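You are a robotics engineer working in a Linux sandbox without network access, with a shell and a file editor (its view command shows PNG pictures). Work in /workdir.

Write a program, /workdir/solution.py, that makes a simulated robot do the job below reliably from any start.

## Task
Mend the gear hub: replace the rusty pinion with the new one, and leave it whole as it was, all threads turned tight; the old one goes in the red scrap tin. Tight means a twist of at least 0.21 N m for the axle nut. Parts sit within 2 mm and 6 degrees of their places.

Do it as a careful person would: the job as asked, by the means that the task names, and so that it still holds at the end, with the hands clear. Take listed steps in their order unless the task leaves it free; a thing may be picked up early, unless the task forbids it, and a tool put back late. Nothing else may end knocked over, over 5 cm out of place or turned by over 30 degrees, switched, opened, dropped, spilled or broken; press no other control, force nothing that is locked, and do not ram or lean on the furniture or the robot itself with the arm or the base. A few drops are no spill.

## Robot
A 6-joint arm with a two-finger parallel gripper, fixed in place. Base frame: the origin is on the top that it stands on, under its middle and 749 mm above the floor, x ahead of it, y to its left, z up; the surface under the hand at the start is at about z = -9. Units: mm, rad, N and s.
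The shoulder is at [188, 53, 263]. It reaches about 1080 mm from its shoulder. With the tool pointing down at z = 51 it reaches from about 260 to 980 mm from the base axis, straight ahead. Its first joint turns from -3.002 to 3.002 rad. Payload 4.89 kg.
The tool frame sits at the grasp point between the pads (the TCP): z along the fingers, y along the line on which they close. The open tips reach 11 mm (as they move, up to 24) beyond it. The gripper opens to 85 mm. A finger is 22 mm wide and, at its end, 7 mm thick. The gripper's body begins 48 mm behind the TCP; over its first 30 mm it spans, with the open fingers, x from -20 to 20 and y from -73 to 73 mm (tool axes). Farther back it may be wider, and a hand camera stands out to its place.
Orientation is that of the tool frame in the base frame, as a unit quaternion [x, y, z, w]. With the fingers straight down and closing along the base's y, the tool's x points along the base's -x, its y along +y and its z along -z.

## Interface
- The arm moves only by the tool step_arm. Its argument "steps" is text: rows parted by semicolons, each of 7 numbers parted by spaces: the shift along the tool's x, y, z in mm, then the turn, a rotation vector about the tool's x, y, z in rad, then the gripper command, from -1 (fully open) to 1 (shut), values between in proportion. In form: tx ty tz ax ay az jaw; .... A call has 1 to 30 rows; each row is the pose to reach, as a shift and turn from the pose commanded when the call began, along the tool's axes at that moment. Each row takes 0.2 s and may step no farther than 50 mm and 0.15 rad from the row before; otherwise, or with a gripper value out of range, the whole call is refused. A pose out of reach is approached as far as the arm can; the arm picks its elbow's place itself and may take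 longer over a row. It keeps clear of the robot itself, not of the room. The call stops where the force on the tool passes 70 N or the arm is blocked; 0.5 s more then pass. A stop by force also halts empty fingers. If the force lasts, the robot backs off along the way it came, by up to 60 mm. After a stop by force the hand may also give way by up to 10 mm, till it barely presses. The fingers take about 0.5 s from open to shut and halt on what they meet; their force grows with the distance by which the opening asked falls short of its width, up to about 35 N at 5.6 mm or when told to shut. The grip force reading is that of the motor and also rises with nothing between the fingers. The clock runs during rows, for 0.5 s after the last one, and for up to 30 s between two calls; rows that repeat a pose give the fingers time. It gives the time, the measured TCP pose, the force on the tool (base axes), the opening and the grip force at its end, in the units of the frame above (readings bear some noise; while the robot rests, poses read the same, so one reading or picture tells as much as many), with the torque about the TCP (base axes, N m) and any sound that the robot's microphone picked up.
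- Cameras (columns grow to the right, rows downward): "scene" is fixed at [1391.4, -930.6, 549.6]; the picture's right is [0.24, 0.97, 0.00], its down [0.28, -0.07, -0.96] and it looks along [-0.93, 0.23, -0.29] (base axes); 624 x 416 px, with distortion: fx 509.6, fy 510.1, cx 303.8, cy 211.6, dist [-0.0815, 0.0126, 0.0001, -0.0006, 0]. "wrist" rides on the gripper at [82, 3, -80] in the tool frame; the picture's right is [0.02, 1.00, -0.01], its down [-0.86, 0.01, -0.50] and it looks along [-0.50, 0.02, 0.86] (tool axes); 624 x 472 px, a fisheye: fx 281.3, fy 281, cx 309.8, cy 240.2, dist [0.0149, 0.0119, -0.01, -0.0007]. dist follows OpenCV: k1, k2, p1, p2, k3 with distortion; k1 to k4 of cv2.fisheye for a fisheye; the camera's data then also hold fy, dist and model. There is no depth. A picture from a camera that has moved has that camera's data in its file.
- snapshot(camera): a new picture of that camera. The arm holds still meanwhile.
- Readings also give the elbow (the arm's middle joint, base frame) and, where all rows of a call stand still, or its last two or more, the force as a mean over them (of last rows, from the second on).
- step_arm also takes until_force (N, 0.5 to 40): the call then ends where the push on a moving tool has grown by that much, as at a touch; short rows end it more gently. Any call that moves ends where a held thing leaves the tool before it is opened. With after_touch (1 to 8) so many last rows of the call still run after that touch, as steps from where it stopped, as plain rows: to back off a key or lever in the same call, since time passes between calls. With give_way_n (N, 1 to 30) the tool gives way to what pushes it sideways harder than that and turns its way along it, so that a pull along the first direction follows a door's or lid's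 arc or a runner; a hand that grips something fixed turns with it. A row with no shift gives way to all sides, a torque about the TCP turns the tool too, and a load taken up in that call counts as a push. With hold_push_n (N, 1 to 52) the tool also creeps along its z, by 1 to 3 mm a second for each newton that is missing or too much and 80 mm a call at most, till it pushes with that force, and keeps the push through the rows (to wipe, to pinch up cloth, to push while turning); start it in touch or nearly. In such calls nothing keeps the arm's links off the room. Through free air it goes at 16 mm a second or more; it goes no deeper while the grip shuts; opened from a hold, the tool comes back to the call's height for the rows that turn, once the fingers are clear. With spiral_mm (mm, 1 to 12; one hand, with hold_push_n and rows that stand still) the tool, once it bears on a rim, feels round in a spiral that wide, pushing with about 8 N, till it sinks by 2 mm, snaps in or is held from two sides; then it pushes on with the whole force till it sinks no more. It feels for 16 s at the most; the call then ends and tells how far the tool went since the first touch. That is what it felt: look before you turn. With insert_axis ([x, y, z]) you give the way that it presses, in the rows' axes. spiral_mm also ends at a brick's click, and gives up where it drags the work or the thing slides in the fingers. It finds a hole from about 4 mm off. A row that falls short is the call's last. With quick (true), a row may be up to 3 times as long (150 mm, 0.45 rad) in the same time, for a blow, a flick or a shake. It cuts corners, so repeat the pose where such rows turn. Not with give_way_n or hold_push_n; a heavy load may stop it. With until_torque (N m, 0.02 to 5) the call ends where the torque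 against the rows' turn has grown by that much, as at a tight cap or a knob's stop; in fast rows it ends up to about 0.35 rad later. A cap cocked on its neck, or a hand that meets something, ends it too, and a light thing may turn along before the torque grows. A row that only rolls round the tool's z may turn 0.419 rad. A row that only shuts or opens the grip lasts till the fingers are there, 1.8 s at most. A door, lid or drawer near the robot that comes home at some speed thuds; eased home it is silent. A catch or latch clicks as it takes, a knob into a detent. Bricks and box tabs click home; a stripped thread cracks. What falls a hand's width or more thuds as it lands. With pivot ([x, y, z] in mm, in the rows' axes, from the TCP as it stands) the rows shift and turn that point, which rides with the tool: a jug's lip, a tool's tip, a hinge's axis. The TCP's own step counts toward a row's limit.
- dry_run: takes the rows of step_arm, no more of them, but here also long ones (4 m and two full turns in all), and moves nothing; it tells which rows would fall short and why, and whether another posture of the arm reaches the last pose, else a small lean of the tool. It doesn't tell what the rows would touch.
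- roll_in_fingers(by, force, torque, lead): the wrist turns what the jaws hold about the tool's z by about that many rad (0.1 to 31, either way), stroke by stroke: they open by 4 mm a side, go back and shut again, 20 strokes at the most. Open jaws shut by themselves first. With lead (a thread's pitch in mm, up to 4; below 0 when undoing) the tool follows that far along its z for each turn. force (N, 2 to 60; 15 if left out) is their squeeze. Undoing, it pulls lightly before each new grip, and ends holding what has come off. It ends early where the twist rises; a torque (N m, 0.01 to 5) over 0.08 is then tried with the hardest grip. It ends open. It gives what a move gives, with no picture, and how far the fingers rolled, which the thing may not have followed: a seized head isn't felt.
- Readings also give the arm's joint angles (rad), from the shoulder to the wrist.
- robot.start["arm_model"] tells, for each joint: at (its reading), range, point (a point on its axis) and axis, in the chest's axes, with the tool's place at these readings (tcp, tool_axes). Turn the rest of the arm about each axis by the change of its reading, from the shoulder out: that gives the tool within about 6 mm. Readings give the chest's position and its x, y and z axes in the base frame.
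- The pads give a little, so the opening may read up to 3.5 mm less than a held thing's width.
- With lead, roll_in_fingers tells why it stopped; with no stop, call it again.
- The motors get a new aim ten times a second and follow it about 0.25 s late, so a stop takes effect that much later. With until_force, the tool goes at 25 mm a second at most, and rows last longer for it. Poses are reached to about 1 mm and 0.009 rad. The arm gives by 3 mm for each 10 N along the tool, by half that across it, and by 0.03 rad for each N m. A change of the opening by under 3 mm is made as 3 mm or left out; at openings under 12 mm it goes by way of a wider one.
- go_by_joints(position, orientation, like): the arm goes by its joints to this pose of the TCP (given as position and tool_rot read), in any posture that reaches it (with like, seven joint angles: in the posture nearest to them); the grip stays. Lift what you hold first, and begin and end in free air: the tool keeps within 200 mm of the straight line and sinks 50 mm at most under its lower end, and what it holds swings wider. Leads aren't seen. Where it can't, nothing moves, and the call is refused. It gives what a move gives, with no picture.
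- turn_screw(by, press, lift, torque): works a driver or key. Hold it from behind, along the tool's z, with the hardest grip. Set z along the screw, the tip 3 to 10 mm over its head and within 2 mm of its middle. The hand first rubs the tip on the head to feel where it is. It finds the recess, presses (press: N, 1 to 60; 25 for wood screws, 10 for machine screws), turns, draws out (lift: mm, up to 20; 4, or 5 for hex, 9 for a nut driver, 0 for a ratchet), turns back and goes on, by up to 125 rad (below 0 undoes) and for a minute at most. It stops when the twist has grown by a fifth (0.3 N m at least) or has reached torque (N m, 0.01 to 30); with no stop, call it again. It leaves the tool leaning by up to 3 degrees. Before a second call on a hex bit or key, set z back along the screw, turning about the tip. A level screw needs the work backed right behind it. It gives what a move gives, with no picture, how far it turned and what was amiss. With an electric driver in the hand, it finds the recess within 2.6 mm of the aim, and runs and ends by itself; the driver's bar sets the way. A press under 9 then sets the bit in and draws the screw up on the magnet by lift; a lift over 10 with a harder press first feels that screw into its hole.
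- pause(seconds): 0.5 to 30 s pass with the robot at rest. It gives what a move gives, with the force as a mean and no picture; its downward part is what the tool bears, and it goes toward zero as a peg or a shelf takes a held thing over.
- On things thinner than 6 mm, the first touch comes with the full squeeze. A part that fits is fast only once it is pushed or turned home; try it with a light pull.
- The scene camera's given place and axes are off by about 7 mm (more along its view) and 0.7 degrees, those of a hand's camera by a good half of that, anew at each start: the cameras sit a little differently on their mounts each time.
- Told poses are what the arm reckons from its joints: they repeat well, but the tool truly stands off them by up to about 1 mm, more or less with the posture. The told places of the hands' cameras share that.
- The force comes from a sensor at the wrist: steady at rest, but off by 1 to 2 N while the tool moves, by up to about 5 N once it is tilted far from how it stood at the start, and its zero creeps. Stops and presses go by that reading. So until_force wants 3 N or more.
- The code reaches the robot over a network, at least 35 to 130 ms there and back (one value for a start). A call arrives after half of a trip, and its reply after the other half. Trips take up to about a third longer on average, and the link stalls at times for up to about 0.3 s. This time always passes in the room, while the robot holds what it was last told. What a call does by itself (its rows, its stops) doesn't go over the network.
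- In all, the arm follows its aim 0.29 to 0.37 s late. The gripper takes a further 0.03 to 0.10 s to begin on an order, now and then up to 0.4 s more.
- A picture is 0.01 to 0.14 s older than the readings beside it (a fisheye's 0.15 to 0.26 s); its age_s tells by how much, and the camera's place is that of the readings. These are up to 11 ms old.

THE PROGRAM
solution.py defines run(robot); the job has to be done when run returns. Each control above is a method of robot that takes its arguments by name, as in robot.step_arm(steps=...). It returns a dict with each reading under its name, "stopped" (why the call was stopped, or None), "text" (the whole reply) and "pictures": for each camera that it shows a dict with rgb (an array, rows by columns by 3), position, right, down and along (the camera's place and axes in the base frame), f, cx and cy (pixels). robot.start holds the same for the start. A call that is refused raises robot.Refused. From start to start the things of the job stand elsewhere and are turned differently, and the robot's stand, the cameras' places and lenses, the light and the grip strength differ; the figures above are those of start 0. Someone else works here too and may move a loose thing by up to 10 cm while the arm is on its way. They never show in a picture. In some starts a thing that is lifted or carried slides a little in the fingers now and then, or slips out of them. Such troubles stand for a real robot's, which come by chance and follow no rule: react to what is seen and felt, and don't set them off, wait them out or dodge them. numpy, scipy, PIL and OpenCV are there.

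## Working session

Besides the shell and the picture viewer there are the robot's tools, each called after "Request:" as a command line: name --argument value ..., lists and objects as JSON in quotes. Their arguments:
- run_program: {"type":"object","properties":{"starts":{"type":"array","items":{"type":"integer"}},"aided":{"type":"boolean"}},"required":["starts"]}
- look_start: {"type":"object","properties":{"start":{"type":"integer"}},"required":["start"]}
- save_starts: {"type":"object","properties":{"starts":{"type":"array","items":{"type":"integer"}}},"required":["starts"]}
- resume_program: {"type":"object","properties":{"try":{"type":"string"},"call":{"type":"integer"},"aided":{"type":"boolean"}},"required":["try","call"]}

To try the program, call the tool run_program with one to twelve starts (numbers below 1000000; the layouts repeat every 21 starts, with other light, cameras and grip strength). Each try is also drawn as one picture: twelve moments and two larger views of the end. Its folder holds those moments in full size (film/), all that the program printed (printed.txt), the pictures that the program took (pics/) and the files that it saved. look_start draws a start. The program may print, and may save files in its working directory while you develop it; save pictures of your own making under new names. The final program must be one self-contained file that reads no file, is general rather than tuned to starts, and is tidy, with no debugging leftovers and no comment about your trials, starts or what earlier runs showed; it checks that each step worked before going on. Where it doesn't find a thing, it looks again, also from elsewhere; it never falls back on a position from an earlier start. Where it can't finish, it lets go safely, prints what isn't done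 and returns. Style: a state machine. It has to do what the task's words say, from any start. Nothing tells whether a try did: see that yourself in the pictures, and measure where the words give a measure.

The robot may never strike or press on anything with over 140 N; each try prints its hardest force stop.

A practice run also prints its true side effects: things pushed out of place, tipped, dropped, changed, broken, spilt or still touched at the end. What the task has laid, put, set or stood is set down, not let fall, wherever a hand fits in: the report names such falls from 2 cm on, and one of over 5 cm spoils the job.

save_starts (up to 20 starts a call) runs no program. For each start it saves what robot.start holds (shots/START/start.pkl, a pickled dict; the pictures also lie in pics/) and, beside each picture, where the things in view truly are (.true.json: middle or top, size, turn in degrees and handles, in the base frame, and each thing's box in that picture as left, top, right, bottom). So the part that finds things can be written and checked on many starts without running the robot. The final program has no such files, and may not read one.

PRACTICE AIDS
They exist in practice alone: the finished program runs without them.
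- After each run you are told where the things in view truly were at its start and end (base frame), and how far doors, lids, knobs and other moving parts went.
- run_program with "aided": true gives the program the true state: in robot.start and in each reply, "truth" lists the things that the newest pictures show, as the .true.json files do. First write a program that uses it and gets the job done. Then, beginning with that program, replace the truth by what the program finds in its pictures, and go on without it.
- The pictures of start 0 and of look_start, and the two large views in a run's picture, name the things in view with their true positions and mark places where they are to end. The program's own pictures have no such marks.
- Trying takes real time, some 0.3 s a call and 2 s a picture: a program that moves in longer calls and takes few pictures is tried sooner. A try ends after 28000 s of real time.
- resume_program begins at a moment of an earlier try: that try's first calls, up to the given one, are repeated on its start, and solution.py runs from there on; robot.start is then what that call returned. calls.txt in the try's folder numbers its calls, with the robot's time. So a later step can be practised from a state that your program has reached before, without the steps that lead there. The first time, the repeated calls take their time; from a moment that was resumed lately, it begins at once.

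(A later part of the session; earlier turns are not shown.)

```bash
cd /workdir && sed -n 470,900p solution.py
```

```text
    """For each of many tilts, the best of these places for the part's lowest point."""
    lies = []
    for tilt in np.radians([0, 10, 20, 32, 45, 60, 75, 90, 105, 122, 138, 150, 160, 170, 180]):
        middles = places + shape.depth(tilt) * UP
        shifts = [(p.project(middles) - p.project(middles.mean(0))).round().astype(int) for p in pictures]
        for heading in np.linspace(0, 2 * math.pi, max(1, round(32 * math.sin(tilt))), endpoint=False):
            R, scores = Rotation.from_euler("ZY", [heading, tilt]).as_matrix(), 0
            for picture, field, shift in zip(pictures, fields, shifts):
                pixels, normals = shape.drawn(picture, middles.mean(0), R, shape.smooth)
                first = (pixels.imag.round() * field.shape[1] + pixels.real.round()).astype(int)
                found = field.take(first + (shift @ [1, field.shape[1]])[:, None], mode="clip")
                scores += (found @ normals.conj().astype(np.complex64)).real - 0.2 * abs(normals).sum()
            lies.append(Lie(scores.max(), middles[scores.argmax()], R))
    return lies


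def fit_lie(pictures, fields, shape, rough, pieces, stride, rounds):
    """Shift and turn the part, in ever shorter strides, until its edges lie on those of the pictures."""
    def rated(middle, R):
        score = 0
        for picture, field in zip(pictures, fields):
            pixels, normals = shape.drawn(picture, middle, R, pieces)
            found = ndimage.map_coordinates(field, [pixels.imag, pixels.real], order=1)
            score += (found @ normals.conj()).real - 0.2 * abs(normals).sum()
        return Lie(score / len(pictures), middle, R)

    best = rated(rough.middle, rough.R)
    for _ in range(rounds):
        before = best
        for move in np.vstack([np.eye(6), -np.eye(6)]) * stride:
            turn = Rotation.from_rotvec(1.5 * move[3:] / shape.radius).as_matrix()
            best = max(best, rated(best.middle + move[:3], best.R @ turn), key=by_score)
        stride /= 2 if best is before else 1
    return best


def find_lie(pictures, shape, place, reach, floors, taken=()):
    """How the part lies, within reach of place, on one of the floors and with its middle off the taken points."""
    blur = shape.radius / 12
    coarse = [oriented_edges(picture, max(2 if shape.teeth else 1.2, blur)) for picture in pictures]
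    fine = [oriented_edges(picture, 0.8) for picture in pictures]
    places = level_grid(at_height(place, 0), reach, max(1.2, blur)).reshape(-1, 3)
    places = places[np.linalg.norm(places - at_height(place, 0), axis=1) <= reach]
    lies = [lie for floor in floors for lie in rough_lies(pictures, coarse, shape, places + floor * UP)]
    distinct = []
    for lie in sorted(lies, key=by_score, reverse=True):
        if all(np.linalg.norm(lie.middle - point) > 10 for point in taken) and len(distinct) < 10:
            if all(lie.R[:, 2] @ R[:, 2] < 0.93 or np.linalg.norm(lie.middle - at) > 8 for _, at, R in distinct):
                distinct.append(lie)

    def fit(lie):
        lie = fit_lie(pictures, coarse, shape, lie, shape.smooth, blur, 8)
        turns = [rolled(lie, angle) for angle in np.arange(6) * math.pi / 3 / shape.teeth] if shape.teeth else [lie]
        lie = max((fit_lie(pictures, fine, shape, turn, shape.toothed, 0.5, 1) for turn in turns), key=by_score)
        return fit_lie(pictures, fine, shape, lie, shape.toothed, 0.5, 10)

    fitted = [fit(lie) for lie in distinct]
    _, middle, R = max(fitted, key=by_score)
    fitted.append(fit(Lie(0, middle + 2 * shape.waist * R[:, 2], R * [1, -1, -1])))
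    return max(fitted, key=by_score)


def tinted(image, grey, colour):
    """Which pixels have this colour, judged against the table's grey."""
    r, g, b = np.moveaxis((image + 8) / (grey + 8), -1, 0)
    return {"blue": (b > 1.45 * r) & (b > 1.2 * g),
            "red": (r > 1.75 * g) & (r * b > 1.4 * g * g),
            "green": (g > 1.2 * r) & (g > 1.22 * b),
            "rust": (r > 1.55 * b) & (r > 1.35 * g) & (r < 2.05 * g),
            "brass": (r > 1.8 * b) & (g > 1.5 * b) & (r > g)}[colour].astype(np.float32)


def disc_mean(mask, radius):
    n = 2 * round(radius) + 1
    disc = cv2.getStructuringElement(cv2.MORPH_ELLIPSE, (n, n)).astype(np.float32)
    return cv2.filter2D(mask, -1, disc / disc.sum())


def patchiness(mask, radius):
    """High in the middle of a patch of this radius that has nothing like it around."""
    around = (2.25 * disc_mean(mask, 1.95 * radius) - disc_mean(mask, 1.3 * radius)) / 1.25
    return disc_mean(mask, radius) - 3 * around


def find_nut(pictures, middle, half):
    """Roughly where a brass nut stands high over a blue holder, or None."""
    cell = 4.0
    low, high = (level_grid(at_height(middle, z), half, cell) for z in (8, 112))
    base, crown = mosaic(pictures, low), mosaic(pictures, high)
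    grey = np.median(base[base.any(-1)], axis=0)
    score = (patchiness(tinted(base, grey, "blue"), 85 / cell).clip(0)
             * patchiness(tinted(crown, grey, "brass"), 16 / cell).clip(0))
    return high.reshape(-1, 3)[score.argmax()] if score.max() > 0.02 else None


def find_tray(pictures, middle, half, grey, colour):
    """The corners of the tin or the dish on the level plane through middle, or None."""
    cell = 3.0
    grid = level_grid(middle, half, cell)
    mask = cv2.morphologyEx(tinted(mosaic(pictures, grid), grey, colour), cv2.MORPH_OPEN, np.ones((3, 3)))
    score = patchiness(mask, 62 / cell)
    if score.max() < {"red": 0.25, "green": 0.05}[colour]:
        return None
    points = grid[mask > 0]
    points = points[np.linalg.norm(points - grid.reshape(-1, 3)[score.argmax()], axis=1) < 85]
    return cv2.boxPoints(cv2.minAreaRect(np.float32(points[:, :2])))


def holder_outline(pictures, middle, grey):
    """The corners of the holder's blue plate, from its middle."""
    grid = level_grid(middle, 105, 2.0)
    mask = cv2.morphologyEx(tinted(mosaic(pictures, grid), grey, "blue"), cv2.MORPH_OPEN, np.ones((3, 3)))
    points = np.vstack([grid[mask > 0] - middle, [55 * unit(k) for k in range(7)]])
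    return cv2.boxPoints(cv2.minAreaRect(np.float32(points[np.linalg.norm(points, axis=1) < 105, :2])))


def bare_table(pictures, hub):
    """A grid on the table and, for each point, how far the even, empty top reaches around it."""
    cell = 2.5
    grid = level_grid(hub, 520, cell)
    shade = cv2.GaussianBlur(np.log(mosaic(pictures, grid) + 8), (0, 0), 1.5)
    slopes = np.array(np.gradient(shade, cell, axis=(0, 1)))
    light = np.linalg.norm(slopes.mean(-1), axis=0)
    hue = np.linalg.norm(slopes - slopes.mean(-1, keepdims=True), axis=(0, 3))
    labels = ndimage.label(ndimage.binary_opening(light + 3 * hue < 0.011, iterations=6))[0]
    beside = labels[(abs(np.linalg.norm(grid - hub, axis=-1) - 125) < 10) & (labels > 0)]
    even = np.isin(labels, np.flatnonzero(np.bincount(beside) > 0.1 * len(beside)))
    return grid, ndimage.distance_transform_edt(np.pad(even, 1))[1:-1, 1:-1] * cell


def table_rim(points):
    """The sides of the outline round these points and the robot's plate, as lines with outward normals."""
    plate = list(product(*(STAND_PLATE[:, :2] + [[-OVERHANG], [OVERHANG]]).T))
    return ConvexHull(np.vstack([points[:, :2], plate])).equations


def is_bare(picture, spot, radius, held, girth):
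    """Whether the picture shows only even table within radius of spot, beside a thing of this girth at held."""
    grid = level_grid(spot, radius + 8, 1.0)
    shade = np.log(picture.colours(grid) + 20)
    detail = np.linalg.norm(cv2.GaussianBlur(shade, (0, 0), 1) - cv2.GaussianBlur(shade, (0, 0), 3), axis=-1)
    rays = grid - picture.place
    beside = np.linalg.norm(np.cross(rays, held - picture.place), axis=-1) > girth * np.linalg.norm(rays, axis=-1)
    return (detail[beside & picture.shows(grid) & (np.linalg.norm(grid - spot, axis=-1) < radius)] < 0.25).all()


def changed_places(before, after, hub, girth, taken):
    """Where a thing of this girth has come or gone between two like surveys, off the taken posts; plainest first."""
    def within(radius, point):
        return np.linalg.norm((grid - point)[..., :2], axis=-1) < radius

    cell = 2.0
    grid = level_grid(hub + 10 * UP, 560, cell)
    gaps = []
    for old, new in zip(before, after):
        gap = cv2.GaussianBlur(np.log((new.colours(grid) + 20) / (old.colours(grid) + 20)), (0, 0), 1.0)
        shown = old.shows(grid) & new.shows(grid)
        gap = np.linalg.norm(gap - np.median(gap[shown], axis=0), axis=-1)
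        gaps.append(cv2.GaussianBlur(gap * shown, (0, 0), 1.5))
    change = ndimage.white_tophat(np.sort(gaps, axis=0)[len(gaps) // 2], round(2 * (girth + 10) / cell))
    for foot, radius, _ in taken:
        change[within(radius + 12, foot)] = 0
    while change.max() > 0.16:
        patch = (change > 0.4 * change.max()) & within(2 * girth, grid.reshape(-1, 3)[change.argmax()])
        yield at_height(grid[patch].mean(0), hub[2])
        change[ndimage.binary_dilation(patch, iterations=10)] = 0


def standing_points(picture, others, table):
    """Points well above the table and the area of each, from the picture's patches as two others see them."""
    a, b = np.meshgrid(np.linspace(-1.05, 1.05, 280), np.linspace(-0.8, 0.7, 200))
    t = np.hypot(a, b)
    rays = np.dstack([a * np.sin(t) / t, b * np.sin(t) / t, np.cos(t)]) @ picture.axes.T

    def patches(view, points):
        grey = view.colours(points).mean(-1)
        mean = cv2.blur(grey, (7, 7))
        return grey, mean, np.sqrt(abs(cv2.blur(grey * grey, (7, 7)) - mean ** 2) + 1)

    grey, mean, spread = patches(picture, picture.place + 500 * rays)
    ranges = 1 / np.linspace(1 / 1400, 1 / 170, 64)
    likeness = np.ones((len(ranges), *grey.shape), np.float32)
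    for layer, distance in zip(likeness, ranges):
        for other in others:
            g, m, s = patches(other, picture.place + distance * rays)
            np.minimum(layer, (cv2.blur(grey * g, (7, 7)) - mean * m) / (spread * s), out=layer)
    best = likeness.argmax(0)
    rival = np.where(abs(np.arange(len(ranges))[:, None, None] - best) > 2, likeness, -1).max(0)
    points = picture.place + ranges[best][..., None] * rays
    sure = (likeness.max(0) > np.maximum(0.75, rival + 0.15)) & (spread > 6) & (ranges[best] < 850)
    for view in [picture, *others]:
        sure &= view.shows(points)
    sure &= points[..., 2] > table + 45
    return np.c_[points[sure], (0.0075 * ranges[best][sure]) ** 2]


def leaflet_face(points, hub):
    """Points all over the leaflet, a board that leans back by 30 degrees, from some points on it."""
    slope, width, height = math.tan(math.pi / 6), 420, 265
    x, y, h = (points - hub).T

    def board(angle):
        depth = x * math.cos(angle) + y * math.sin(angle) - slope * h
        votes, bins = np.histogram(depth, np.arange(-300, 700, 4))
        foot = bins[ndimage.gaussian_filter1d(votes * 1.0, 1.5).argmax()] + 2
        return np.exp(-((depth - foot) / 8) ** 2).sum(), angle, foot, abs(depth - foot) < 8

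    _, angle, foot, on = max(map(board, np.radians(np.arange(360))), key=lambda b: b[0])
    along = unit(angle + math.pi / 2)
    places = np.sort((points[on] - hub) @ along)
    places = max(np.split(places, np.flatnonzero(np.diff(places) > 120) + 1), key=len)
    if len(places) < 60:
        return np.zeros((0, 3))
    away = np.sign(places.mean())
    near = np.percentile(places * away, 1) - 10
    return np.array([hub + (foot + slope * z) * unit(angle) + away * (near + w) * along + z * UP
                     for z in np.linspace(0, height, 18) for w in np.linspace(0, width, 24)])


def obstacles(pictures, hub):
    """A search tree of points that fill the leaflet and whatever else stands tall around the hub."""
    found = np.vstack([standing_points(pictures[k - 1], [pictures[k - 2], pictures[k]], hub[2])
                       for k in range(len(pictures))])
    cells, index = np.unique((found[:, :3] / 8).round() * 8, axis=0, return_inverse=True)
    area = np.bincount(index.ravel(), found[:, 3])
    backing = np.array([area[near].sum() for near in KDTree(cells).query_ball_point(cells, 25)])
    foreign = (to_stand(cells) > 30) & (np.linalg.norm((cells - hub)[:, :2], axis=1) > 90)
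    beyond_arm = np.linalg.norm((cells - COLUMN)[:, :2], axis=1) > 280
    leaflet = leaflet_face(cells[foreign & (backing > 100)], hub)
    tops = np.vstack([leaflet, cells[foreign & beyond_arm & (backing > 400)]])
    filled = [at_height(top, z) for top in tops for z in np.arange(top[2], hub[2], -20)]
    return KDTree(filled) if filled else None


class Trouble(Exception):
    """A step didn't work."""


class NoRoom(Trouble):
    """The arm can't get to a place."""


class Slipped(Trouble):
    """The held part has left the fingers."""


class Lost(Trouble):
    """A search hasn't found the part."""


class Bumped(Trouble):
    """The arm has met something that it didn't know of."""


class Arm:
    """The robot's controls, in terms of poses in the base frame."""

    def __init__(self, robot):
        self.robot = robot
        self.mount = np.zeros(6)
        self.least_width = None
        self.read(robot.start)
        self.aim, self.opening = self.pose, self.width

    def read(self, reply):
        self.pose = Pose(np.array(reply["position"], float), Rotation.from_quat(reply["tool_rot"]).as_matrix(),
                         np.sign(reply["joint angles"][5]))
        self.roll = reply["joint angles"][6]
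        self.lift = reply["wrist_force"][2]
        self.twist = reply["torque"][2]
        self.width = reply["width"]

    def rows(self, poses):
        """The poses as rows from the present aim; turns run on past half a circle."""
        rows, turn = [], np.zeros(3)
        for pose in poses:
            short = Rotation.from_matrix(self.aim.R.T @ pose.R).as_rotvec()
            long = short * (1 - 2 * math.pi / max(np.linalg.norm(short), 1e-12))
            turn = min(short, long, key=lambda v: np.linalg.norm(v - turn))
            row = [*self.aim.R.T @ (pose.p - self.aim.p), *turn, max(-1, 1 - self.opening / 42.5)]
            rows.append(" ".join(f"{v:.4f}" for v in row))
        return ";".join(rows)

    def reaches(self, poses):
        return not self.robot.dry_run(steps=self.rows(poses)).get("would fall short")

    def follow(self, poses, **options):
        """Go through the poses; tell whether something stopped the move."""
        for first in range(0, len(poses), 30):
            part = poses[first:first + 30]
            reply = self.robot.step_arm(steps=self.rows(part), **options)
            self.read(reply)
            short = "out of reach" in reply["text"]
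            stopped = bool(reply["stopped"])
            self.aim = self.pose if stopped or short or "hold_push_n" in options else part[-1]
            if self.least_width and (self.width < self.least_width or "left the tool" in (reply["stopped"] or "")):
                raise Slipped("the part left the fingers")
            if short:
                raise NoRoom("a pose is out of reach")
            if stopped:
                return True
        return False

    def go(self, poses):
        if self.follow(poses):
            raise Bumped("the arm met something on its way")

    def shift(self, by, step=20):
        self.go(line(self.aim, by, step))

    def probe(self, by, step=1.0, force=4):
        """A slow shift that ends at a touch; tell whether it did."""
        return self.follow(line(self.aim, by, step), until_force=force)

    def settle(self, goal):
        """Trim the aim until the tool truly stands at goal."""
        for _ in range(3):
            miss, slant = goal.p - self.pose.p, goal.R @ self.pose.R.T
            if math.hypot(*miss[:2]) < 0.45 and abs(miss[2]) < 0.8 and Rotation.from_matrix(slant).magnitude() < 0.008:
                break
            self.go([Pose(self.aim.p + miss, slant @ self.aim.R, goal.flip)])

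    def open(self, width):
        self.least_width = None
        if abs(width - self.opening) > 0.5:
            self.opening = width
            self.go([self.aim])

    def shut(self, width):
        """Grip a thing of this width."""
        self.opening = 0
        self.go([self.aim])
        if abs(self.width - width) > max(3.5, 0.09 * width):
            raise Trouble(f"the fingers closed to {self.width:.0f} mm, not to {width:.0f} mm")
        self.least_width = width - 7

    def swing(self, goal):
        """Change the arm's posture."""
        reply = self.robot.go_by_joints(position=list(goal.p), orientation=list(Rotation.from_matrix(goal.R).as_quat()),
                                        like=list(np.insert(joints_of(goal), 2, 0)))
        self.read(reply)
        self.aim = self.pose
        if self.pose.flip != goal.flip:
            raise Trouble("the wrist didn't swing over")

    def picture(self):
        time.sleep(0.3)
        reply = self.robot.snapshot(camera="wrist")
        picture = Picture(reply["pictures"]["wrist"], self.pose, self.width).correct(self.mount)
        return picture


HEADINGS = np.arange(12) * math.pi / 6
FLIPS = (1, -1)
LOOKOUT = 360.0  # a height that clears all that stands on the table


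class Pilot:
    """Chooses among poses and takes the arm there, clear of everything."""

    def __init__(self, arm):
        self.arm = arm
        self.world = Surroundings()
        self.load = []
        self.chance = np.random.default_rng(0)
        self.unrest = 0
        self.eye = arm.pose.R.T @ (arm.robot.start["pictures"]["wrist"]["position"] - arm.pose.p)

    def room(self, poses, ignoring=()):
        return min(self.world.room(joints_of(pose), ignoring, self.load) for pose in poses)

    def whim(self, shape=None):
        """A random cost that grows with the unrest, so that a choice that keeps failing isn't repeated."""
        return self.chance.uniform(0, self.unrest, shape)

    def ranked(self, options, ignoring=()):
        """Of options (penalty, poses), the lists of poses that are clear, the best first."""
        rated = []
        for penalty, poses in options:
            swings = poses[0].flip != self.arm.pose.flip
            room = 0 if swings and len(self.load) else self.room(poses, ignoring)
            if room > 4:
                effort = 3 * abs(joints_of(poses[0])[5] - self.arm.roll) + 70 * swings
                rated.append((penalty + effort + self.whim() + 40 * (room < 7) - 2 * min(room, 30), poses))
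        if not rated:
            raise NoRoom("no clear pose reaches the place")
        return [poses for _, poses in sorted(rated, key=lambda r: r[0])]

    def way_out(self, shifts):
        """The first of these shifts that keeps clear of the robot and the room, or else the clearest."""
        return max(shifts, key=lambda by: min(5, self.room(line(self.arm.aim, by, 20), self.world.posts)))

    def route(self, start, goal):
        """A short, clear way: straight, or by corners that lie higher up or farther out from the column."""
        wanted, top = min(14, self.room([start, goal]) - 3), max(start.p[2], goal.p[2])
        corners = [[between(start, goal, share if start.p[2] == top else 1 - share, 0, top)]
                   for share in (0, 0.3, 0.55, 0.75)]
        corners += [[between(start, goal, share, out, top + rise) for share in (0, 1)]
                    for rise, out in sorted(product((0, 40, 90, 150, 220), (0, 60, 130)), key=sum)]
        for stops in corners:
            poses = [pose for a, b in zip([start] + stops, stops + [goal]) for pose in sweep(a, b)] or [goal]
            if self.whim() < 50 and all(self.room([pose]) >= wanted for pose in poses):
                return poses
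        return self.detour(start, goal, min(wanted, 10))

    def detour(self, start, goal, wanted):
        """A clear way round random corners over the table, grown from both ends until they meet."""
        trees, rolls = ([[start]], [[goal]]), sorted(joints_of(pose)[5] for pose in (start, goal))
        for _ in range(300):
            share, out, z, q6, *slant = self.chance.uniform([-0.1, -60, 60, rolls[0] - 0.7, -0.3, -0.3],
                                                            [1.1, 220, 360, rolls[1] + 0.7, 0.3, 0.3])
            axis = np.r_[slant, -1] / math.hypot(*slant, 1)
            corner, arrived = with_roll(between(start, goal, share, out, z).p, axis, np.clip(q6, -3, 3), goal.flip), 0
            if self.world.rim is None or self.world.inside(corner.p) < 0:
                continue
            for tree in trees:
                way = min(tree, key=lambda way: np.linalg.norm(way[-1].p - corner.p) + 5 * len(way))
                poses = sweep(way[-1], corner)
                tree.append(way + list(takewhile(lambda pose: self.room([pose]) >= wanted, poses)))
                arrived += len(tree[-1]) == len(way + poses)
            if arrived == 2:
                return trees[0][-1][1:] + trees[1][-1][-2::-1]
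        raise NoRoom("no clear way leads to the place")

    def travel(self, goal):
        if goal.flip != self.arm.pose.flip:
            self.swing_wrist(goal)
        self.arm.go(self.route(self.arm.aim, goal))

    def swing_wrist(self, goal):
        """With an empty hand, bend the wrist to its other side, at a place with room for the swing."""
```

```bash
cd /workdir && sed -n 900,1330p solution.py
```

```text
        """With an empty hand, bend the wrist to its other side, at a place with room for the swing."""
        swings = []
        for radius, azimuth, z, q6 in product((330, 400), np.arange(-1.5, 1.6, 0.25), (200, 235), (-1.57, 1.57)):
            before = with_roll(round_column(radius, azimuth, z), -UP, q6, -goal.flip)
            way = np.linspace(joints_of(before), joints_of(before._replace(flip=goal.flip)), 13)
            rooms = [self.world.room(q) for q in way]
            if min(rooms) > 12:
                swings.append((0.1 * apart(before.p, self.arm.pose.p) + self.whim() - min(rooms[2:-2] + [90]), before))
        for _, before in sorted(swings, key=lambda swing: swing[0])[:3]:
            with suppress(NoRoom, self.arm.robot.Refused):
                self.travel(before)
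                return self.arm.swing(before._replace(flip=goal.flip))
        raise NoRoom("no room to swing the wrist over")

    def approach(self, options, ignoring=()):
        """Of options (penalty, poses), go to the first pose of the best; give its last."""
        for poses in self.ranked(options, ignoring)[:4]:
            hover, goal = poses[0], poses[-1]
            with suppress(NoRoom):
                self.travel(hover)
                if goal is hover or self.arm.reaches(line(hover, goal.p - hover.p, 25)):
                    return goal
        raise NoRoom("the arm can't reach the place")

    def views(self, point, distances, slant=0.05):
        """Pictures of a point from above, one for each distance, each from another side."""
        used = []
        for distance in distances:
            options = []
            for flip, heading, lean, farther in product(FLIPS, HEADINGS, (0, -0.35, -0.7), (0, 30, 65)):
                R = facing(heading, lean)
                sight = R @ [-slant, 0, 1] * (distance + farther)
                hidden = max(0, 30 - to_stand(np.linspace(point - sight, point, 12)).min())
                stale = sum(30 * max(0, 1 - abs(wrap(heading - h)) * len(distances) / 6.2) for h in used)
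                pose = Pose(point - sight - R @ self.eye, R, flip)
                options.append((2 * hidden + stale - 70 * lean + farther / 4, [pose]))
            used.append(heading_of(self.approach(options).R))
            yield self.arm.picture()

    def picture_from(self, pose):
        self.travel(pose)
        return self.arm.picture()

    def draw_in(self):
        """Leave a place with unknown surroundings: rise and turn away from the pole, then come in toward the column."""
        arm = self.arm
        out, side = apart(arm.aim.p, COLUMN), bearing(arm.aim.p - COLUMN)
        aside = round_column(out - 5, max(side, (side - 1.25) / 2), max(arm.aim.p[2], LOOKOUT))
        lookout = with_roll(round_column(min(out, 480), np.clip(side, -1.25, 1.25), LOOKOUT), -UP, arm.roll, 1)
        with suppress(NoRoom):
            arm.go(sweep(arm.aim, with_roll(aside, -UP, arm.roll, arm.pose.flip)))
            if arm.pose.flip == lookout.flip:
                return arm.go(sweep(arm.aim, lookout))
        arm.swing(lookout)

    def look_round(self, middle, heights):
        """Pictures all round from above middle, one at each of the heights."""
        rolls = (np.arange(len(heights)) - (len(heights) - 1) / 2) * 2 * math.pi / len(heights)
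        return [self.picture_from(with_roll(at_height(middle, z), -UP, q6, 1))
                for z, q6 in zip(heights, rolls * (1 if self.arm.roll < 0 else -1))]


# Nominal sizes in mm, to be multiplied by the measured scale. seat: the height of the part's foot over
# the table when fitted; mouth: that at which it can first touch on its way there. From its foot count
# tips, where the fingertips take its width, and ledge, the face under the opened fingertips.
Size = namedtuple("Size", "seat mouth height radius width tips ledge")
Kind = namedtuple("Kind", "size rims tiers bores")
NUT = Kind(Size(101, 121, 12.3, 15.5, 29.4, 3.5, 0), [Rim(12.3, 15.17), Rim(12.3, 4.7)],
           [Tier(0, 12.3, 15.1)], (4.7, 4.7))
SPROCKET = Kind(Size(90, 103, 11, 37, 33.6, 5, 3.3), [Rim(3, 34.2, 18, 2.4)],
                [Tier(0, 3, 34.2, 18, 2.4), Tier(3, 11, 16.8)], (10.8, 10.8))
CARRIER = Kind(Size(75, 121, 26, 22, 20.4, 17.3, 15.5), [Rim(15, 21.8), Rim(26, 10.2), Rim(26, 4.8)],
               [Tier(0, 7, 14.3), Tier(7, 15, 21.8), Tier(15, 26, 10.2)], (4.8, 4.8))
SHELL = Kind(Size(30, 66, 52, 45, 44.8, 40, 36), [Rim(32, 44.9), Rim(52, 14.8), Rim(51.5, 22.3)],
             [Tier(0, 35.5, 36.8), Tier(1, 3.5, 44.9), Tier(29.5, 32, 44.9), Tier(35.5, 52, 22.3)], (34, 14.8))
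RING = Kind(Size(37, 106, 37, 33.5, 28.8, 25, 22.3), [Rim(22, 32.9), Rim(37, 14.4), Rim(37, 4.8)],
            [Tier(0, 22.3, 32.9), Tier(22.3, 37, 14.4)], (29.5, 4.8))
PINION = Kind(Size(37, 53, 16, 10, 19.4, 4.6, 0), [Rim(16, 9.2, 12, 1.0), Rim(16, 3.0)],
              [Tier(0, 16, 9.2, 12, 0.7)], (3, 3))
STACK = {"nut": NUT, "sprocket": SPROCKET, "carrier": CARRIER, "shell": SHELL, "gear ring": RING}
SPOKE_HOLES = Rim(32, 41.3, 18)
BARE_PLATE = [Rim(37, 32.9), Rim(30, 39.9)]
AXLE_TOP, HOLDER_TOP, SEAT_CIRCLE = 121.0, 16.5, 19.8
TRAY_FLOOR, TRAY_WALLS = 4.0, {"green": 12.0, "red": 29.0}

HAND_DEPTH = [25, 38, 55, 95, 110], [11, 14, 20, 20, 42]  # half sizes, by the distance behind the fingertips
FINGER_THICKNESS = [0, 20, 38, 55, 72], [7, 12, 24, 31, 60]


class Part:
    """One loose part: its sizes, where it rests and how it is turned."""

    def __init__(self, name, kind, scale, on_hub=True):
        self.name, self.kind, self.on_hub = name, kind, on_hub
        self.size = Size(*scale * np.array(kind.size))
        self.shape = Shape(kind.tiers, kind.bores, scale)
        self.period = 2 * math.pi / max(1, self.shape.teeth)
        self.tall = kind in (RING, SHELL)
        self.rest = self.size.seat
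        self.foot, self.axis = None, UP
        self.turn = self.home = 0.0

    @property
    def middle(self):
        return self.foot + self.shape.depth(tilt_of(self.axis)) * UP

    @property
    def post(self):
        return self.foot, self.size.radius, self.size.height

    def gape(self, width=None):
        return min(85, (width or self.size.width) + (8 if self.kind is PINION else 11))

    def note_turn(self, picture, seen):
        """Correct its turn by the direction in which a tooth or a spoke hole is seen."""
        if self.shape.teeth:
            self.turn += wrap(seen.phase - self.turn, self.period)
        elif self.kind is SHELL:
            self.turn += wrap(hole_phase(picture, SPOKE_HOLES, seen) - self.turn, 2 * math.pi / SPOKE_HOLES.teeth)

    def tilt(self, heading):
        """How far its axis is tipped towards this heading."""
        return math.atan2(self.axis @ unit(heading), self.axis[2])

    def hit_by(self, points):
        along = (points - self.middle) @ self.axis
        out = np.linalg.norm(np.cross(points - self.middle, self.axis), axis=1)
        hollow = (along < self.shape.tiers[0, 1]) & (out < self.kind.bores[0] * self.shape.scale + 2.5)
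        return any(((along > bottom - 1.5) & (along < top + 1.5) & (out < radius + 1) & ~hollow).any()
                   for bottom, top, radius in self.shape.tiers)

    def grips(self):
        """Its tiers as (bottom, top, width, aside); one too wide for the fingers is taken by its wall."""
        bore = self.kind.bores[0] * self.shape.scale
        for (bottom, top, radius), tier in zip(self.shape.tiers, self.kind.tiers):
            if tier.radius < 40:
                yield bottom, top, 2 * radius + 1.5 * tier.depth, 0
            else:
                yield from ((bottom, top, radius - bore + 2, side * (radius + bore - 2) / 2) for side in (1, -1))


class Relief:
    """The heights of the known things around a place on the table, by the square millimetre."""

    def __init__(self, middle):
        self.corner = middle - [300, 300, 0]
        self.heights = np.zeros((600, 600))

    def add(self, corners, height, wall=None):
        """A block with these corners, or its wall of this thickness."""
        mask = np.zeros(self.heights.shape, np.uint8)
        outlines = [np.round(np.array(corners)[:, :2] - self.corner[:2]).astype(np.int32)]
        cv2.polylines(mask, outlines, True, 1, wall or 3)
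        if not wall:
            cv2.fillPoly(mask, outlines, 1)
        np.maximum(self.heights, mask * float(height), out=self.heights)

    def add_post(self, foot, radius, height):
        self.add([foot + radius * unit(k * math.pi / 12) for k in range(24)], foot[2] + height - self.corner[2])

    def clearance(self, points):
        columns, rows, heights = (points - self.corner).T
        return (heights - self.heights[rows.clip(0, 599).astype(int), columns.clip(0, 599).astype(int)]).min()


def hand_points(width, gape):
    """Points all over the hand as it closes from gape to width, from between the fingertips in the tool's axes."""
    points = list(product((60, 85, 105), (-22, 0, 22), [-100]))
    for back in np.r_[0:60:4, 60:170:10]:
        half = np.interp(back, *HAND_DEPTH)
        outer = min(gape / 2 + np.interp(back, *FINGER_THICKNESS), 64 + gape / 9)
        sides = np.linspace(width / 2 + 1.5 if back < 55 else 0, outer, 4)
        points += product(np.linspace(-half, half, 5), np.r_[sides, -sides], [-back])
    return np.array(points)


def odd_grasps(part, headings, relief):
    """Ways to take a part however it lies, as (penalty, fingertips, R, width); the best let it be stood upright."""
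    for bottom, top, width, aside in part.grips():
        hand = hand_points(width, part.gape(width))
        contact = part.middle + np.outer(np.linspace(bottom, top, 9), part.axis)
        for heading, lean in product(headings, np.linspace(-1.2, 1, 16)):
            R = facing(heading, lean)
            if abs(R[:, 1] @ part.axis) > 0.2:
                continue
            choices = []
            for across, deep in product(range(-9, 10, 3), range(-3, 10, 3)):
                tips = contact[4] + R @ [across, aside, deep]
                x, _, z = ((contact - tips) @ R).T
                covered = np.mean((abs(x) < 9.5) & (z < -1.5)) * (top - bottom)
                if covered >= min(4.5, top - bottom):
                    choices.append((abs(across) / 3 - min(deep, 6) / 3 - min(covered, 12), tips))
            for flaw, tips in sorted(choices, key=lambda choice: choice[0]):
                points = tips + hand @ R.T
                if relief.clearance(points) > 2 and not part.hit_by(points):
                    upright = wrap(lean - part.tilt(heading))
                    short = max(0, upright - 0.8, -upright - (1.2 if part.tall else 0.8))
                    flaw += 15 * abs(lean) + 15 * abs(upright) + (400 if part.tall else 120) * short
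                    yield 120 + flaw, tips, R, width
                    break


def face_grasps(part, headings, relief):
    """Ways to take a pinion or nut that lies on its side by its faces, to get it out of a tight place."""
    hand = hand_points(part.size.height, part.gape(part.size.height))
    for heading, lean, higher in product(headings, np.linspace(-1, 0.75, 8), (0, 3)):
        R = facing(heading, lean)
        tips = part.middle + 4 * R[:, 2] + higher * UP
        if len(part.kind.tiers) == 1 and abs(R[:, 1] @ part.axis) > 0.95 and relief.clearance(tips + hand @ R.T) > 1:
            yield 400 + 15 * abs(lean) + higher, tips, R, part.size.height


PINION_LEAN = 0.19  # keeps the gripper's body off the axle
RIGHTING_GAP = 18  # only this far over the table can the hand lean enough to right a tall, overturned part
PITCH, STROKE, TIGHT = 1.0, 5.8, 0.34
CARRY = 68  # the height over the table that clears all loose parts
SURE = 0.36

# How a part sits in the hand: its middle in the tool's frame, the lean of the tool at which it is
# upright, its turn less the tool's heading, and the width held if this isn't the grip for fitting it.
Hold = namedtuple("Hold", "middle lean turn odd_width")


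class Job:
    """The state machine: each state is a method that returns the next one."""

    def __init__(self, robot):
        self.robot = robot
        self.arm = Arm(robot)
        self.pilot = Pilot(self.arm)
        self.posts = self.pilot.world.posts
        self.hub = self.scale = self.grey = self.bare = self.holder = None
        self.nut_top = self.seat_angle = self.hold = None
        self.survey, self.stack, self.plan, self.trays = [], [], [], {}
        self.setbacks = 0

    def run(self):
        state = self.find_hub
        while state:
            self.pilot.unrest = 20 * max(0, self.setbacks - 3)
            try:
                state = state()
            except (Trouble, ValueError, self.robot.Refused) as trouble:
                print(f"{state.__name__}: {trouble}")
                self.setbacks += {Lost: 3, Bumped: 7}.get(type(trouble), 1)
                state = self.search if isinstance(trouble, Slipped) else self.back_off
            if self.setbacks > 20:
                self.setbacks, state = 0, self.give_up

    @property
    def part(self):
        return self.plan[0][0]

    @property
    def goal(self):
        return self.plan[0][1]

    def step_done(self):
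        self.plan.pop(0)
        self.setbacks = 0
        return self.locate if self.plan else self.leave

    # States: getting to know the place

    def find_hub(self):
        arm, pilot = self.arm, self.pilot
        arm.open(85)
        pilot.draw_in()
        pictures = pilot.look_round(arm.aim.p, [LOOKOUT] * 3)
        self.nut_top = find_nut(pictures, arm.pose.p, 750)
        if self.nut_top is None:
            scene = Picture(self.robot.snapshot(camera="scene")["pictures"]["scene"])
            self.nut_top = find_nut([scene], COLUMN, 950)
        if self.nut_top is None:
            pilot.travel(with_roll(round_column(420, self.setbacks % 3 - 1, LOOKOUT), -UP, 0, 1))
            raise Trouble("the hub isn't in sight")
        return self.look_over_table

    def look_over_table(self):
        self.survey = self.pilot.look_round(self.nut_top, [350, 400] * 4)
        self.nut_top = find_nut(self.survey, self.nut_top, 200)
        if self.nut_top is None or apart(self.nut_top, self.arm.pose.p) > 45:
            raise Trouble("the hub isn't under the hand")
        self.grey = np.median(mosaic(self.survey, level_grid(at_height(self.nut_top, 0), 220, 10)), axis=(0, 1))
        return self.measure_hub

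    def measure_hub(self):
        """Calibrate the camera on the nut's top, and feel how high the nut and the axle are."""
        arm = self.arm
        arm.open(60)
        close = self.pilot.look_round(self.nut_top, [self.nut_top[2] + 58] * 3)
        arm.shift(-75 * arm.aim.R[:, 0])
        found = calibrate(self.survey + close + [arm.picture()], NUT.rims[0], self.nut_top)
        if found is None:
            raise Trouble("the views of the nut don't agree")
        arm.mount, top, self.scale = found
        arm.open(0)
        arm.shift(top + 50 * UP - arm.aim.p)
        axle = self.feel(top + 7.5 * UP, 13)
        arm.open(14)
        nut = self.feel(at_height(top, axle - 7), 5)
        arm.mount[2] += top[2] - nut
        self.hub = at_height(top, axle - AXLE_TOP * self.scale)
        self.nut_top = at_height(top, nut)
        self.rise()
        return self.make_plan

    def make_plan(self):
        survey = [picture.correct(self.arm.mount) for picture in self.survey]
        self.bare = bare_table(survey, self.hub)
        self.holder = holder_outline(survey, self.hub + HOLDER_TOP * UP, self.grey)
        self.pilot.world.table = self.hub[2]
        self.pilot.world.rim = table_rim(self.bare[0][self.bare[1] > 0])
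        self.pilot.world.fixed = obstacles(survey, self.hub)
        self.move_hub(self.hub)
        for colour in TRAY_WALLS:
            if not self.see_tray(survey, colour, self.hub, 600):
                self.seek_tray(colour)
        self.stack = [Part(name, kind, self.scale) for name, kind in STACK.items()]
        self.stack[0].rest = self.nut_top[2] - self.hub[2] - self.stack[0].size.height
        old, new = Part("rusty pinion", PINION, self.scale), Part("new pinion", PINION, self.scale, on_hub=False)
        new.foot = self.tray_floor("green")
        self.reserve(new.foot, 125)
        self.plan = ([(part, "table") for part in self.stack] + [(old, "tin")]
                     + [(part, "hub") for part in [new] + self.stack[::-1]])
        return self.locate

    # States: taking a part

    def locate(self):
        """Look at where the part is to go, and then at the part."""
        part = self.part
        self.arm.open(part.gape())
        if self.goal == "tin":
            self.see_tin()
        if part.on_hub or self.goal == "hub":
            self.see_hub()
        if part.on_hub:
            part.foot, part.axis = self.seat(part.rest), UP
        else:
            self.see_loose()
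        return self.grasp

    def grasp(self):
        arm, part = self.arm, self.part
        self.posts.pop(part.name, None)
        try:
            goal = self.pilot.approach(self.grasps(), ["hub"] if apart(part.foot, self.hub) < 130 else [])
        except NoRoom:
            if part.on_hub:
                raise
            return self.drag
        if goal.width and part.axis is UP:
            self.reserve(part.foot, 60)  # too cramped here for the proper grip
        arm.open(part.gape(goal.width))
        back = (arm.aim.p - goal.p) / np.linalg.norm(arm.aim.p - goal.p)
        ready = shifted(goal, back * (24 if goal.width else part.size.height - part.size.tips + 6))
        touched = arm.probe(ready.p - arm.aim.p, 5, 8)
        if not touched:
            arm.settle(ready)
            touched = arm.probe(goal.p - ready.p, 2, 5)
        if touched:
            early = (arm.pose.p - goal.p) @ back
            if early > 4:
                raise Trouble(f"the fingers met something on their way to the {part.name}")
            goal = shifted(goal, back * (early + 1.5))
        arm.settle(goal)
        arm.shut(goal.width or part.size.width)
        self.take_hold(goal.width)
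        return self.unscrew if part.on_hub and part.kind is NUT else self.lift

    def unscrew(self):
        arm, part = self.arm, self.part
        for _ in range(14):
            self.regrip_nut(STROKE / 2)
            arm.go(self.stroke(-STROKE))
            gripped, unloaded = arm.pose.p[2], arm.lift
            part.rest = min(self.held_foot()[2] - self.hub[2], part.size.seat + 7)
            arm.shift(2.5 * UP, 1.3)
            if arm.pose.p[2] - gripped > 1.4 and unloaded - arm.lift < 3:
                return self.lift
            arm.shift(-2.5 * UP)
        raise Trouble("the nut doesn't come off")

    def lift(self):
        arm, part = self.arm, self.part
        if part.on_hub:
            if arm.probe(6 * UP, 1.5, 12) or arm.probe(self.headway() * UP, 5, 20):
                arm.probe((part.foot[2] - self.held_foot()[2]) * UP, 2, 8)
                self.let_go()
                raise Trouble(f"the {part.name} sticks on the hub")
        elif apart(part.foot, self.hub) > part.size.radius + 60:
            arm.probe(self.pilot.way_out([up * UP + (up - CARRY - 3) * arm.aim.R[:, 2] for up in (46, 23, 0)]), 5, 20)
        elif part.foot[2] < self.hub[2] + 25:
            arm.probe(3 * UP + 30 * self.outward(part.foot), 3, 15)
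            arm.probe(CARRY * UP, 5, 20)
        else:
            self.rise()
        part.on_hub = False
        return self.park if self.hold.odd_width else {"table": self.park, "tin": self.scrap, "hub": self.fit}[self.goal]

    # States: putting it down

    def park(self):
        """Put the part on a free piece of the table, as upright as the grip allows."""
        part, hold = self.part, self.hold
        leans = {np.clip(hold.lean, -most, most) for most in (1.45, 1.36, 1.27, 1.18, 1.06, 1.0, 0.9, 0.8, 0.65)}
        gap = RIGHTING_GAP * (part.tall and abs(hold.lean) > 1.85)
        pose = self.pilot.approach(self.placings(self.see_free_spot() + gap * UP, HEADINGS, leans))
        if abs(self.set_down(pose, gap)) > 2.5 or hold.odd_width:
            return self.check_upright
        self.posts[part.name] = part.post
        return self.step_done() if self.goal == "table" else self.locate

    def check_upright(self):
        self.adopt(self.study(self.part.foot))
        self.setbacks += 1
        if self.part.axis is not UP:
            return self.grasp
        self.posts[self.part.name] = self.part.post
        return self.step_done() if self.goal == "table" else self.locate

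    def scrap(self):
        floor = self.tray_floor("red")
        pose = self.pilot.approach(self.placings(floor, HEADINGS, [self.hold.lean, -0.2, -0.5]))
        if self.share(self.arm.picture(), floor, 25, "red") < 0.8:
            raise Trouble("the tin isn't under the hand")
        self.set_down(pose)
        self.see_tin()
        if apart(floor, self.tray_floor("red")) > 30:
            raise Trouble("the tin isn't where the rusty pinion was put")
```

```bash
cd /workdir && sed -n 1330,1640p solution.py
```

```text
            raise Trouble("the tin isn't where the rusty pinion was put")
        self.posts[self.part.name] = self.part.post
        return self.step_done()

    def fit(self):
        arm, part = self.arm, self.part
        goal = self.pilot.approach(self.fittings(), ["hub"])
        ready = shifted(goal, (part.size.mouth + 4 - part.rest) * UP)
        if not arm.probe(ready.p - arm.aim.p, 5, 6):
            arm.settle(ready)
        for attempt in range(5):
            if not arm.probe((goal.p[2] - 7 - arm.pose.p[2]) * UP, 1.5, 8 if attempt else 4.5):
                break
            slide = 6.5 if attempt > 1 and part.kind is not NUT else 0  # how far it may have sunk in the fingers
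            if arm.pose.p[2] - goal.p[2] < 3 + slide:
                return self.tighten if part.kind is NUT else self.check_seat
            if attempt % 2:
                arm.follow([arm.aim] * 2, hold_push_n=8, spiral_mm=3.5, insert_axis=list(-arm.aim.R[2]))
        raise Trouble(f"the {part.name} doesn't go on")

    def check_seat(self):
        arm, part = self.arm, self.part
        self.let_go()
        part.on_hub = True
        if part.kind is PINION:
            self.rise()
            play = math.radians(4 + self.setbacks / 2)
            seated = self.on_seat() and abs(wrap(part.turn - part.home, part.period)) < play
        else:
            ledge = self.seat(part.size.seat + part.size.ledge)
            seated = self.feel(at_height(arm.aim.p, ledge[2]), 4) < ledge[2] + 1.6
            self.rise()
        if not seated:
            raise Trouble(f"the {part.name} doesn't sit right")
        return self.step_done()

    def tighten(self):
        arm, part = self.arm, self.part
        part.on_hub = True
        for _ in range(16):
            part.rest = max(self.held_foot()[2] - self.hub[2], part.size.seat)
            idle = self.regrip_nut(-STROKE / 2)
            arm.shift(-1.2 * UP)
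            if arm.follow(self.stroke(STROKE), until_torque=0.1):
                while arm.twist - idle < TIGHT and arm.roll < STROKE / 2:
                    arm.go(self.stroke(0.07))
            if arm.twist - idle >= TIGHT:
                return self.check_nut
        raise Trouble("the nut doesn't get tight")

    def check_nut(self):
        part = self.part
        self.let_go()
        self.rise()
        self.arm.open(14)
        part.rest = self.feel(self.seat(part.size.seat + part.size.height), 8) - self.hub[2] - part.size.height
        self.rise()
        if part.rest > part.size.seat + 1.8:
            raise Trouble("the nut is tight, but not down")
        return self.step_done()

    def leave(self):
        with suppress(NoRoom):
            self.arm.shift(90 * UP)
        print("The hub is mended: new pinion in, nut tight, the rusty pinion in the tin.")

    # States: after trouble

    def back_off(self):
        if self.hold and self.part.on_hub:
            self.let_go()
        if self.plan and not self.hold:
            self.arm.open(self.part.gape(max(self.arm.width - 5, self.part.size.width)))
        with suppress(NoRoom):
            self.rise()
        if self.hold:
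            return self.park
        if not self.plan:
            return self.leave if self.stack else self.find_hub
        return self.locate if self.setbacks % 2 and self.part.axis is UP or self.part.foot is None else self.search

    def search(self):
        """Find a part that has slipped or isn't as expected: on its seat, near it or wherever the table has changed."""
        part = self.part
        self.let_go()
        self.rise()
        self.posts.pop(part.name, None)
        if apart(part.foot, self.seat(0)) < 15:
            part.on_hub = self.on_seat()
            if part.on_hub and (self.setbacks < 4 or part.kind is PINION):
                return self.locate
        lies = [self.study(part.foot, 0.1 * (self.setbacks > 3))]
        for place in self.changes() + [self.hub] if lies[0].score < 0.45 else []:
            lies.append(self.study(place))
            if lies[-1].score > 0.45:
                break
        self.adopt(max(lies, key=by_score))
        return self.locate if part.axis is UP and not part.on_hub else self.grasp

    def drag(self):
        """With the shut fingers on its top, draw a part that can't be gripped away from what it lies against."""
        arm, part, relief = self.arm, self.part, self.relief()
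        way = self.outward(part.foot) * (30 if apart(part.foot, self.hub) < 140 else -30)
        for colour in TRAY_WALLS:
            if apart(part.foot, self.tray_floor(colour)) < 65:
                way = at_height(self.tray_floor(colour) - part.foot, 0)
        options = []
        for heading, lean, flip in product(HEADINGS, (0, -0.3, -0.6, -0.9), FLIPS):
            R = facing(heading, lean)
            tips = 2 * part.middle - part.foot + 9 * (lean < 0) * R[:, 0]
            if relief.clearance(tips + hand_points(0, 0) @ R.T) > 2:
                top = Pose(tips - tip_length(0) * R[:, 2], R, flip)
                options.append((-40 * lean, [shifted(top, -50 * R[:, 2]), top]))
        top = self.pilot.approach(options, ["hub"])
        arm.open(0)
        if arm.probe(1.15 * (top.p - arm.aim.p), 2):
            arm.probe(way - 1.5 * UP, 3, 20)
            part.foot = part.foot + way
        arm.shift(-30 * arm.aim.R[:, 2])
        self.setbacks += 1
        return self.search

    def give_up(self):
        try:
            if self.hold:
                self.arm.probe((self.hub[2] - 5 - self.held_foot()[2]) * UP, 3, 5)
                self.let_go()
            self.back_off()
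        except (Trouble, self.robot.Refused) as trouble:
            print(trouble)
        print("Not done:", "; ".join(f"{part.name} to the {goal}" for part, goal in self.plan) or "the whole job")

    # Looking

    def move_hub(self, place):
        self.hub = at_height(place, self.hub[2])
        self.posts["hub"] = (self.hub, SHELL.size.radius * self.scale, AXLE_TOP * self.scale)
        self.reserve(self.hub, 85)

    def seat(self, height):
        """The point at this height over the table on the axis where the present part belongs."""
        aside = SEAT_CIRCLE * self.scale * unit(self.seat_angle) if self.part.kind is PINION else 0
        return self.hub + aside + height * UP

    def outward(self, place):
        return unit(bearing(place - self.hub))

    def sight(self, rims, foot, height, taken=()):
        """Find an upright part at foot or, failing that, around it, and see it from straight above."""
        for _ in range(3):
            for picture in self.pilot.views(at_height(foot, height), [150, 170, 240]):
                seen = match(picture, rims, foot, 10, [self.scale])
                unmoved = apart(seen.foot, foot) < 2.5 and seen.score > 0.75 * SURE
                if seen.score < SURE and not unmoved:
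                    seen = match(picture, rims, foot, 150, [self.scale], taken)
                if seen.score > SURE or unmoved:
                    break
            else:
                break
            if apart(seen.foot, foot) < 15 and picture.place[2] - height < 230:
                return seen, picture
            foot = seen.foot
        raise Trouble("the thing looked for isn't in sight")

    def see_hub(self):
        """Find the hub's axis by its uppermost part."""
        top = next((part for part in self.stack if part.on_hub), None)
        rims = [rim for rim in top.kind.rims if rim.radius > 8] if top else BARE_PLATE
        seen, picture = self.sight(rims, self.hub + (top.rest if top else 0) * UP, self.hub[2] + 100)
        self.move_hub(seen.foot if apart(seen.foot, self.hub) > 1.5 else (seen.foot + 2 * self.hub) / 3)
        if self.part.kind is PINION:
            self.see_pinions(picture)
        elif top:
            top.note_turn(picture, seen)
            top.home = top.turn if top.foot is None else top.home

    def see_pinions(self, picture):
        """Find the three seats; the first time, tell the rusty pinion by its colour."""
        part = self.part
        level = self.hub + part.size.seat * UP
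        first = match(picture, PINION.rims, level, 26, [self.scale], [(level, 14, 0)]).foot - level
        angles = bearing(first) + np.arange(3) * 2 * math.pi / 3
        seats = [level + SEAT_CIRCLE * self.scale * unit(angle) for angle in angles]
        seen = [match(picture, PINION.rims, seat, 2, [self.scale]) for seat in seats]
        faces = np.array([[seat + part.size.height * UP + 5.5 * unit(h) for h in HEADINGS] for seat in seats])
        red, _, blue = np.median(picture.colours(faces), axis=1).T + 5
        if self.seat_angle is None:
            worn = np.argmax(red / blue)
            if (red / blue)[worn] < 1.25 * np.median(red / blue):
                raise Trouble("no pinion looks rusty")
            part.turn = seen[worn].phase
        else:
            worn = np.argmin(abs(wrap(angles - self.seat_angle)))
        faint, plain = sorted(seen[:worn] + seen[worn + 1:], key=by_score)
        if faint.score < 0.15 or plain.score < 0.3:
            raise Trouble("the sound pinions aren't seen")
        across = plain.foot - faint.foot
        self.seat_angle = angles[worn] + wrap(math.atan2(across[0], -across[1]) - angles[worn], math.pi)
        part.home = plain.phase

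    def on_seat(self):
        """Whether the present part is seen where it belongs."""
        part = self.part
        seat = self.seat(part.rest)
        for picture in self.pilot.views(self.hub + 100 * UP, [150] * 4):
            seen = match(picture, part.kind.rims[:1], seat, 1.5, [self.scale])
            colour = "brass" if part.kind is NUT else "rust" if self.goal == "tin" else None
            if colour:
                there = self.share(picture, seat + part.size.height * UP, 0.65 * part.size.radius, colour) > 0.45
            else:
                there = seen.score > (0.28 if part.shape.teeth else 0.42)
            if there:
                part.note_turn(picture, seen)
                return True
        return False

    def see_loose(self):
        part = self.part
        others = [post for name, post in self.posts.items() if name != part.name]
        seen, picture = self.sight(part.kind.rims, part.foot, part.foot[2] + part.size.height + 15, others)
        around = np.array([[seen.foot + (part.size.radius + 6) * unit(h) for h in HEADINGS]])
        tray = next((c for c in TRAY_WALLS if tinted(picture.colours(around), self.grey, c).mean() > 0.5), None)
        if tray:
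            self.see_tray([picture], tray, seen.foot, 130)
        if apart(seen.foot, part.foot) > 40:
            floor = self.hub[2] + (TRAY_FLOOR if tray else 0)
            seen = match(picture, part.kind.rims, at_height(seen.foot, floor), 10, [self.scale])
        part.foot, part.axis = seen.foot, UP
        part.note_turn(picture, seen)

    def tray_floor(self, colour):
        return at_height(self.trays[colour].mean(0), self.hub[2] + TRAY_FLOOR)

    def see_tray(self, pictures, colour, middle, half):
        """Note where the pictures show the tin or the dish; tell whether they do."""
        middle = at_height(middle, self.hub[2] + 0.75 * TRAY_WALLS[colour])
        corners = find_tray(pictures, middle, half, self.grey, colour)
        if corners is not None:
            self.trays[colour] = corners
            self.reserve(self.tray_floor(colour), 70)
        return corners is not None

    def seek_tray(self, colour):
        """Look for the tin or the dish all round the hub."""
        for heading in HEADINGS[::2]:
            place = self.hub + 240 * unit(heading)
            with suppress(NoRoom):
                if self.see_tray(list(self.pilot.views(place, [320])), colour, place, 350):
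                    return
        raise Trouble(f"nothing {colour} is in sight")

    def see_tin(self):
        for _ in range(3):
            place = self.tray_floor("red")
            if not any(self.see_tray([picture], "red", place, 260) for picture in self.pilot.views(place, [250, 320])):
                self.seek_tray("red")
            if apart(place, self.tray_floor("red")) < 15:
                break

    def share(self, picture, place, half, colour):
        """How much of what the picture shows around this place has this colour."""
        around = level_grid(place, half, 2)
        shown = picture.shows(around)
        return (tinted(picture.colours(around), self.grey, colour) * shown).sum() / max(1, shown.sum())

    def see_free_spot(self):
        """A place for the held part that a new picture shows to be still bare."""
        size = self.part.size
        for _ in range(5):
            spot = self.free_spot()
            picture = next(self.pilot.views(spot, [240], -0.05))
            held = self.arm.pose.p + self.arm.pose.R @ self.hold.middle
            if is_bare(picture, spot, size.radius + 15, held, math.hypot(size.radius, size.height / 2) + 5):
                if all(self.share(picture, spot, size.radius + 15, colour) < 0.25 for colour in TRAY_WALLS):
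                    return spot
            self.reserve(spot, 10)
        raise Trouble("things have been put on the free places")

    def changes(self):
        """Survey the table again; give the places where something unknown has come or gone."""
        self.arm.open(85)
        pictures = [self.pilot.picture_from(picture.hand) for picture in self.survey]
        for colour in TRAY_WALLS:
            self.see_tray(pictures, colour, self.hub, 600)
        places = changed_places(self.survey, pictures, self.hub, self.part.size.radius, self.posts.values())
        return list(islice(places, 4 + self.setbacks // 3))

    def study(self, place, doubt=0.0):
        """The likeliest lie of the present part near this place, from four sides."""
        part, fitted = self.part, self.fitted_posts()
        taken = [foot + height / 2 * UP for foot, radius, height in fitted + list(self.posts.values())
                 if radius > 0.5 * part.size.radius]
        lie = Lie(0, place, np.eye(3))
        self.arm.open(85)
        for _ in range(2):
            at_hub = apart(place, self.hub) < 45
            floors = {part.rest} | {foot[2] + height - self.hub[2] for foot, _, height in fitted} if at_hub else {2}
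            floors |= {HOLDER_TOP} if apart(place, self.hub) < 160 else set()
            place = at_height(place, self.hub[2] + (70 if at_hub else 15))
            self.posts["unknown"] = (place, 60, 65 if at_hub else 45)
            try:
                pictures = list(self.pilot.views(place, [150 + part.size.radius + 30 * at_hub] * 4, 0.42))
            except NoRoom:
                break
            finally:
                del self.posts["unknown"]
            lie = find_lie(pictures, part.shape, place, 50 if at_hub else 20 + part.size.radius,
                           self.hub[2] + np.array([*floors]), taken)
            lie = lie._replace(score=lie.score + self.likelihood(pictures, lie) - 0.1 * at_hub - doubt)
            if apart(lie.middle, place) < 25 or lie.score < 0.1:
                break
```

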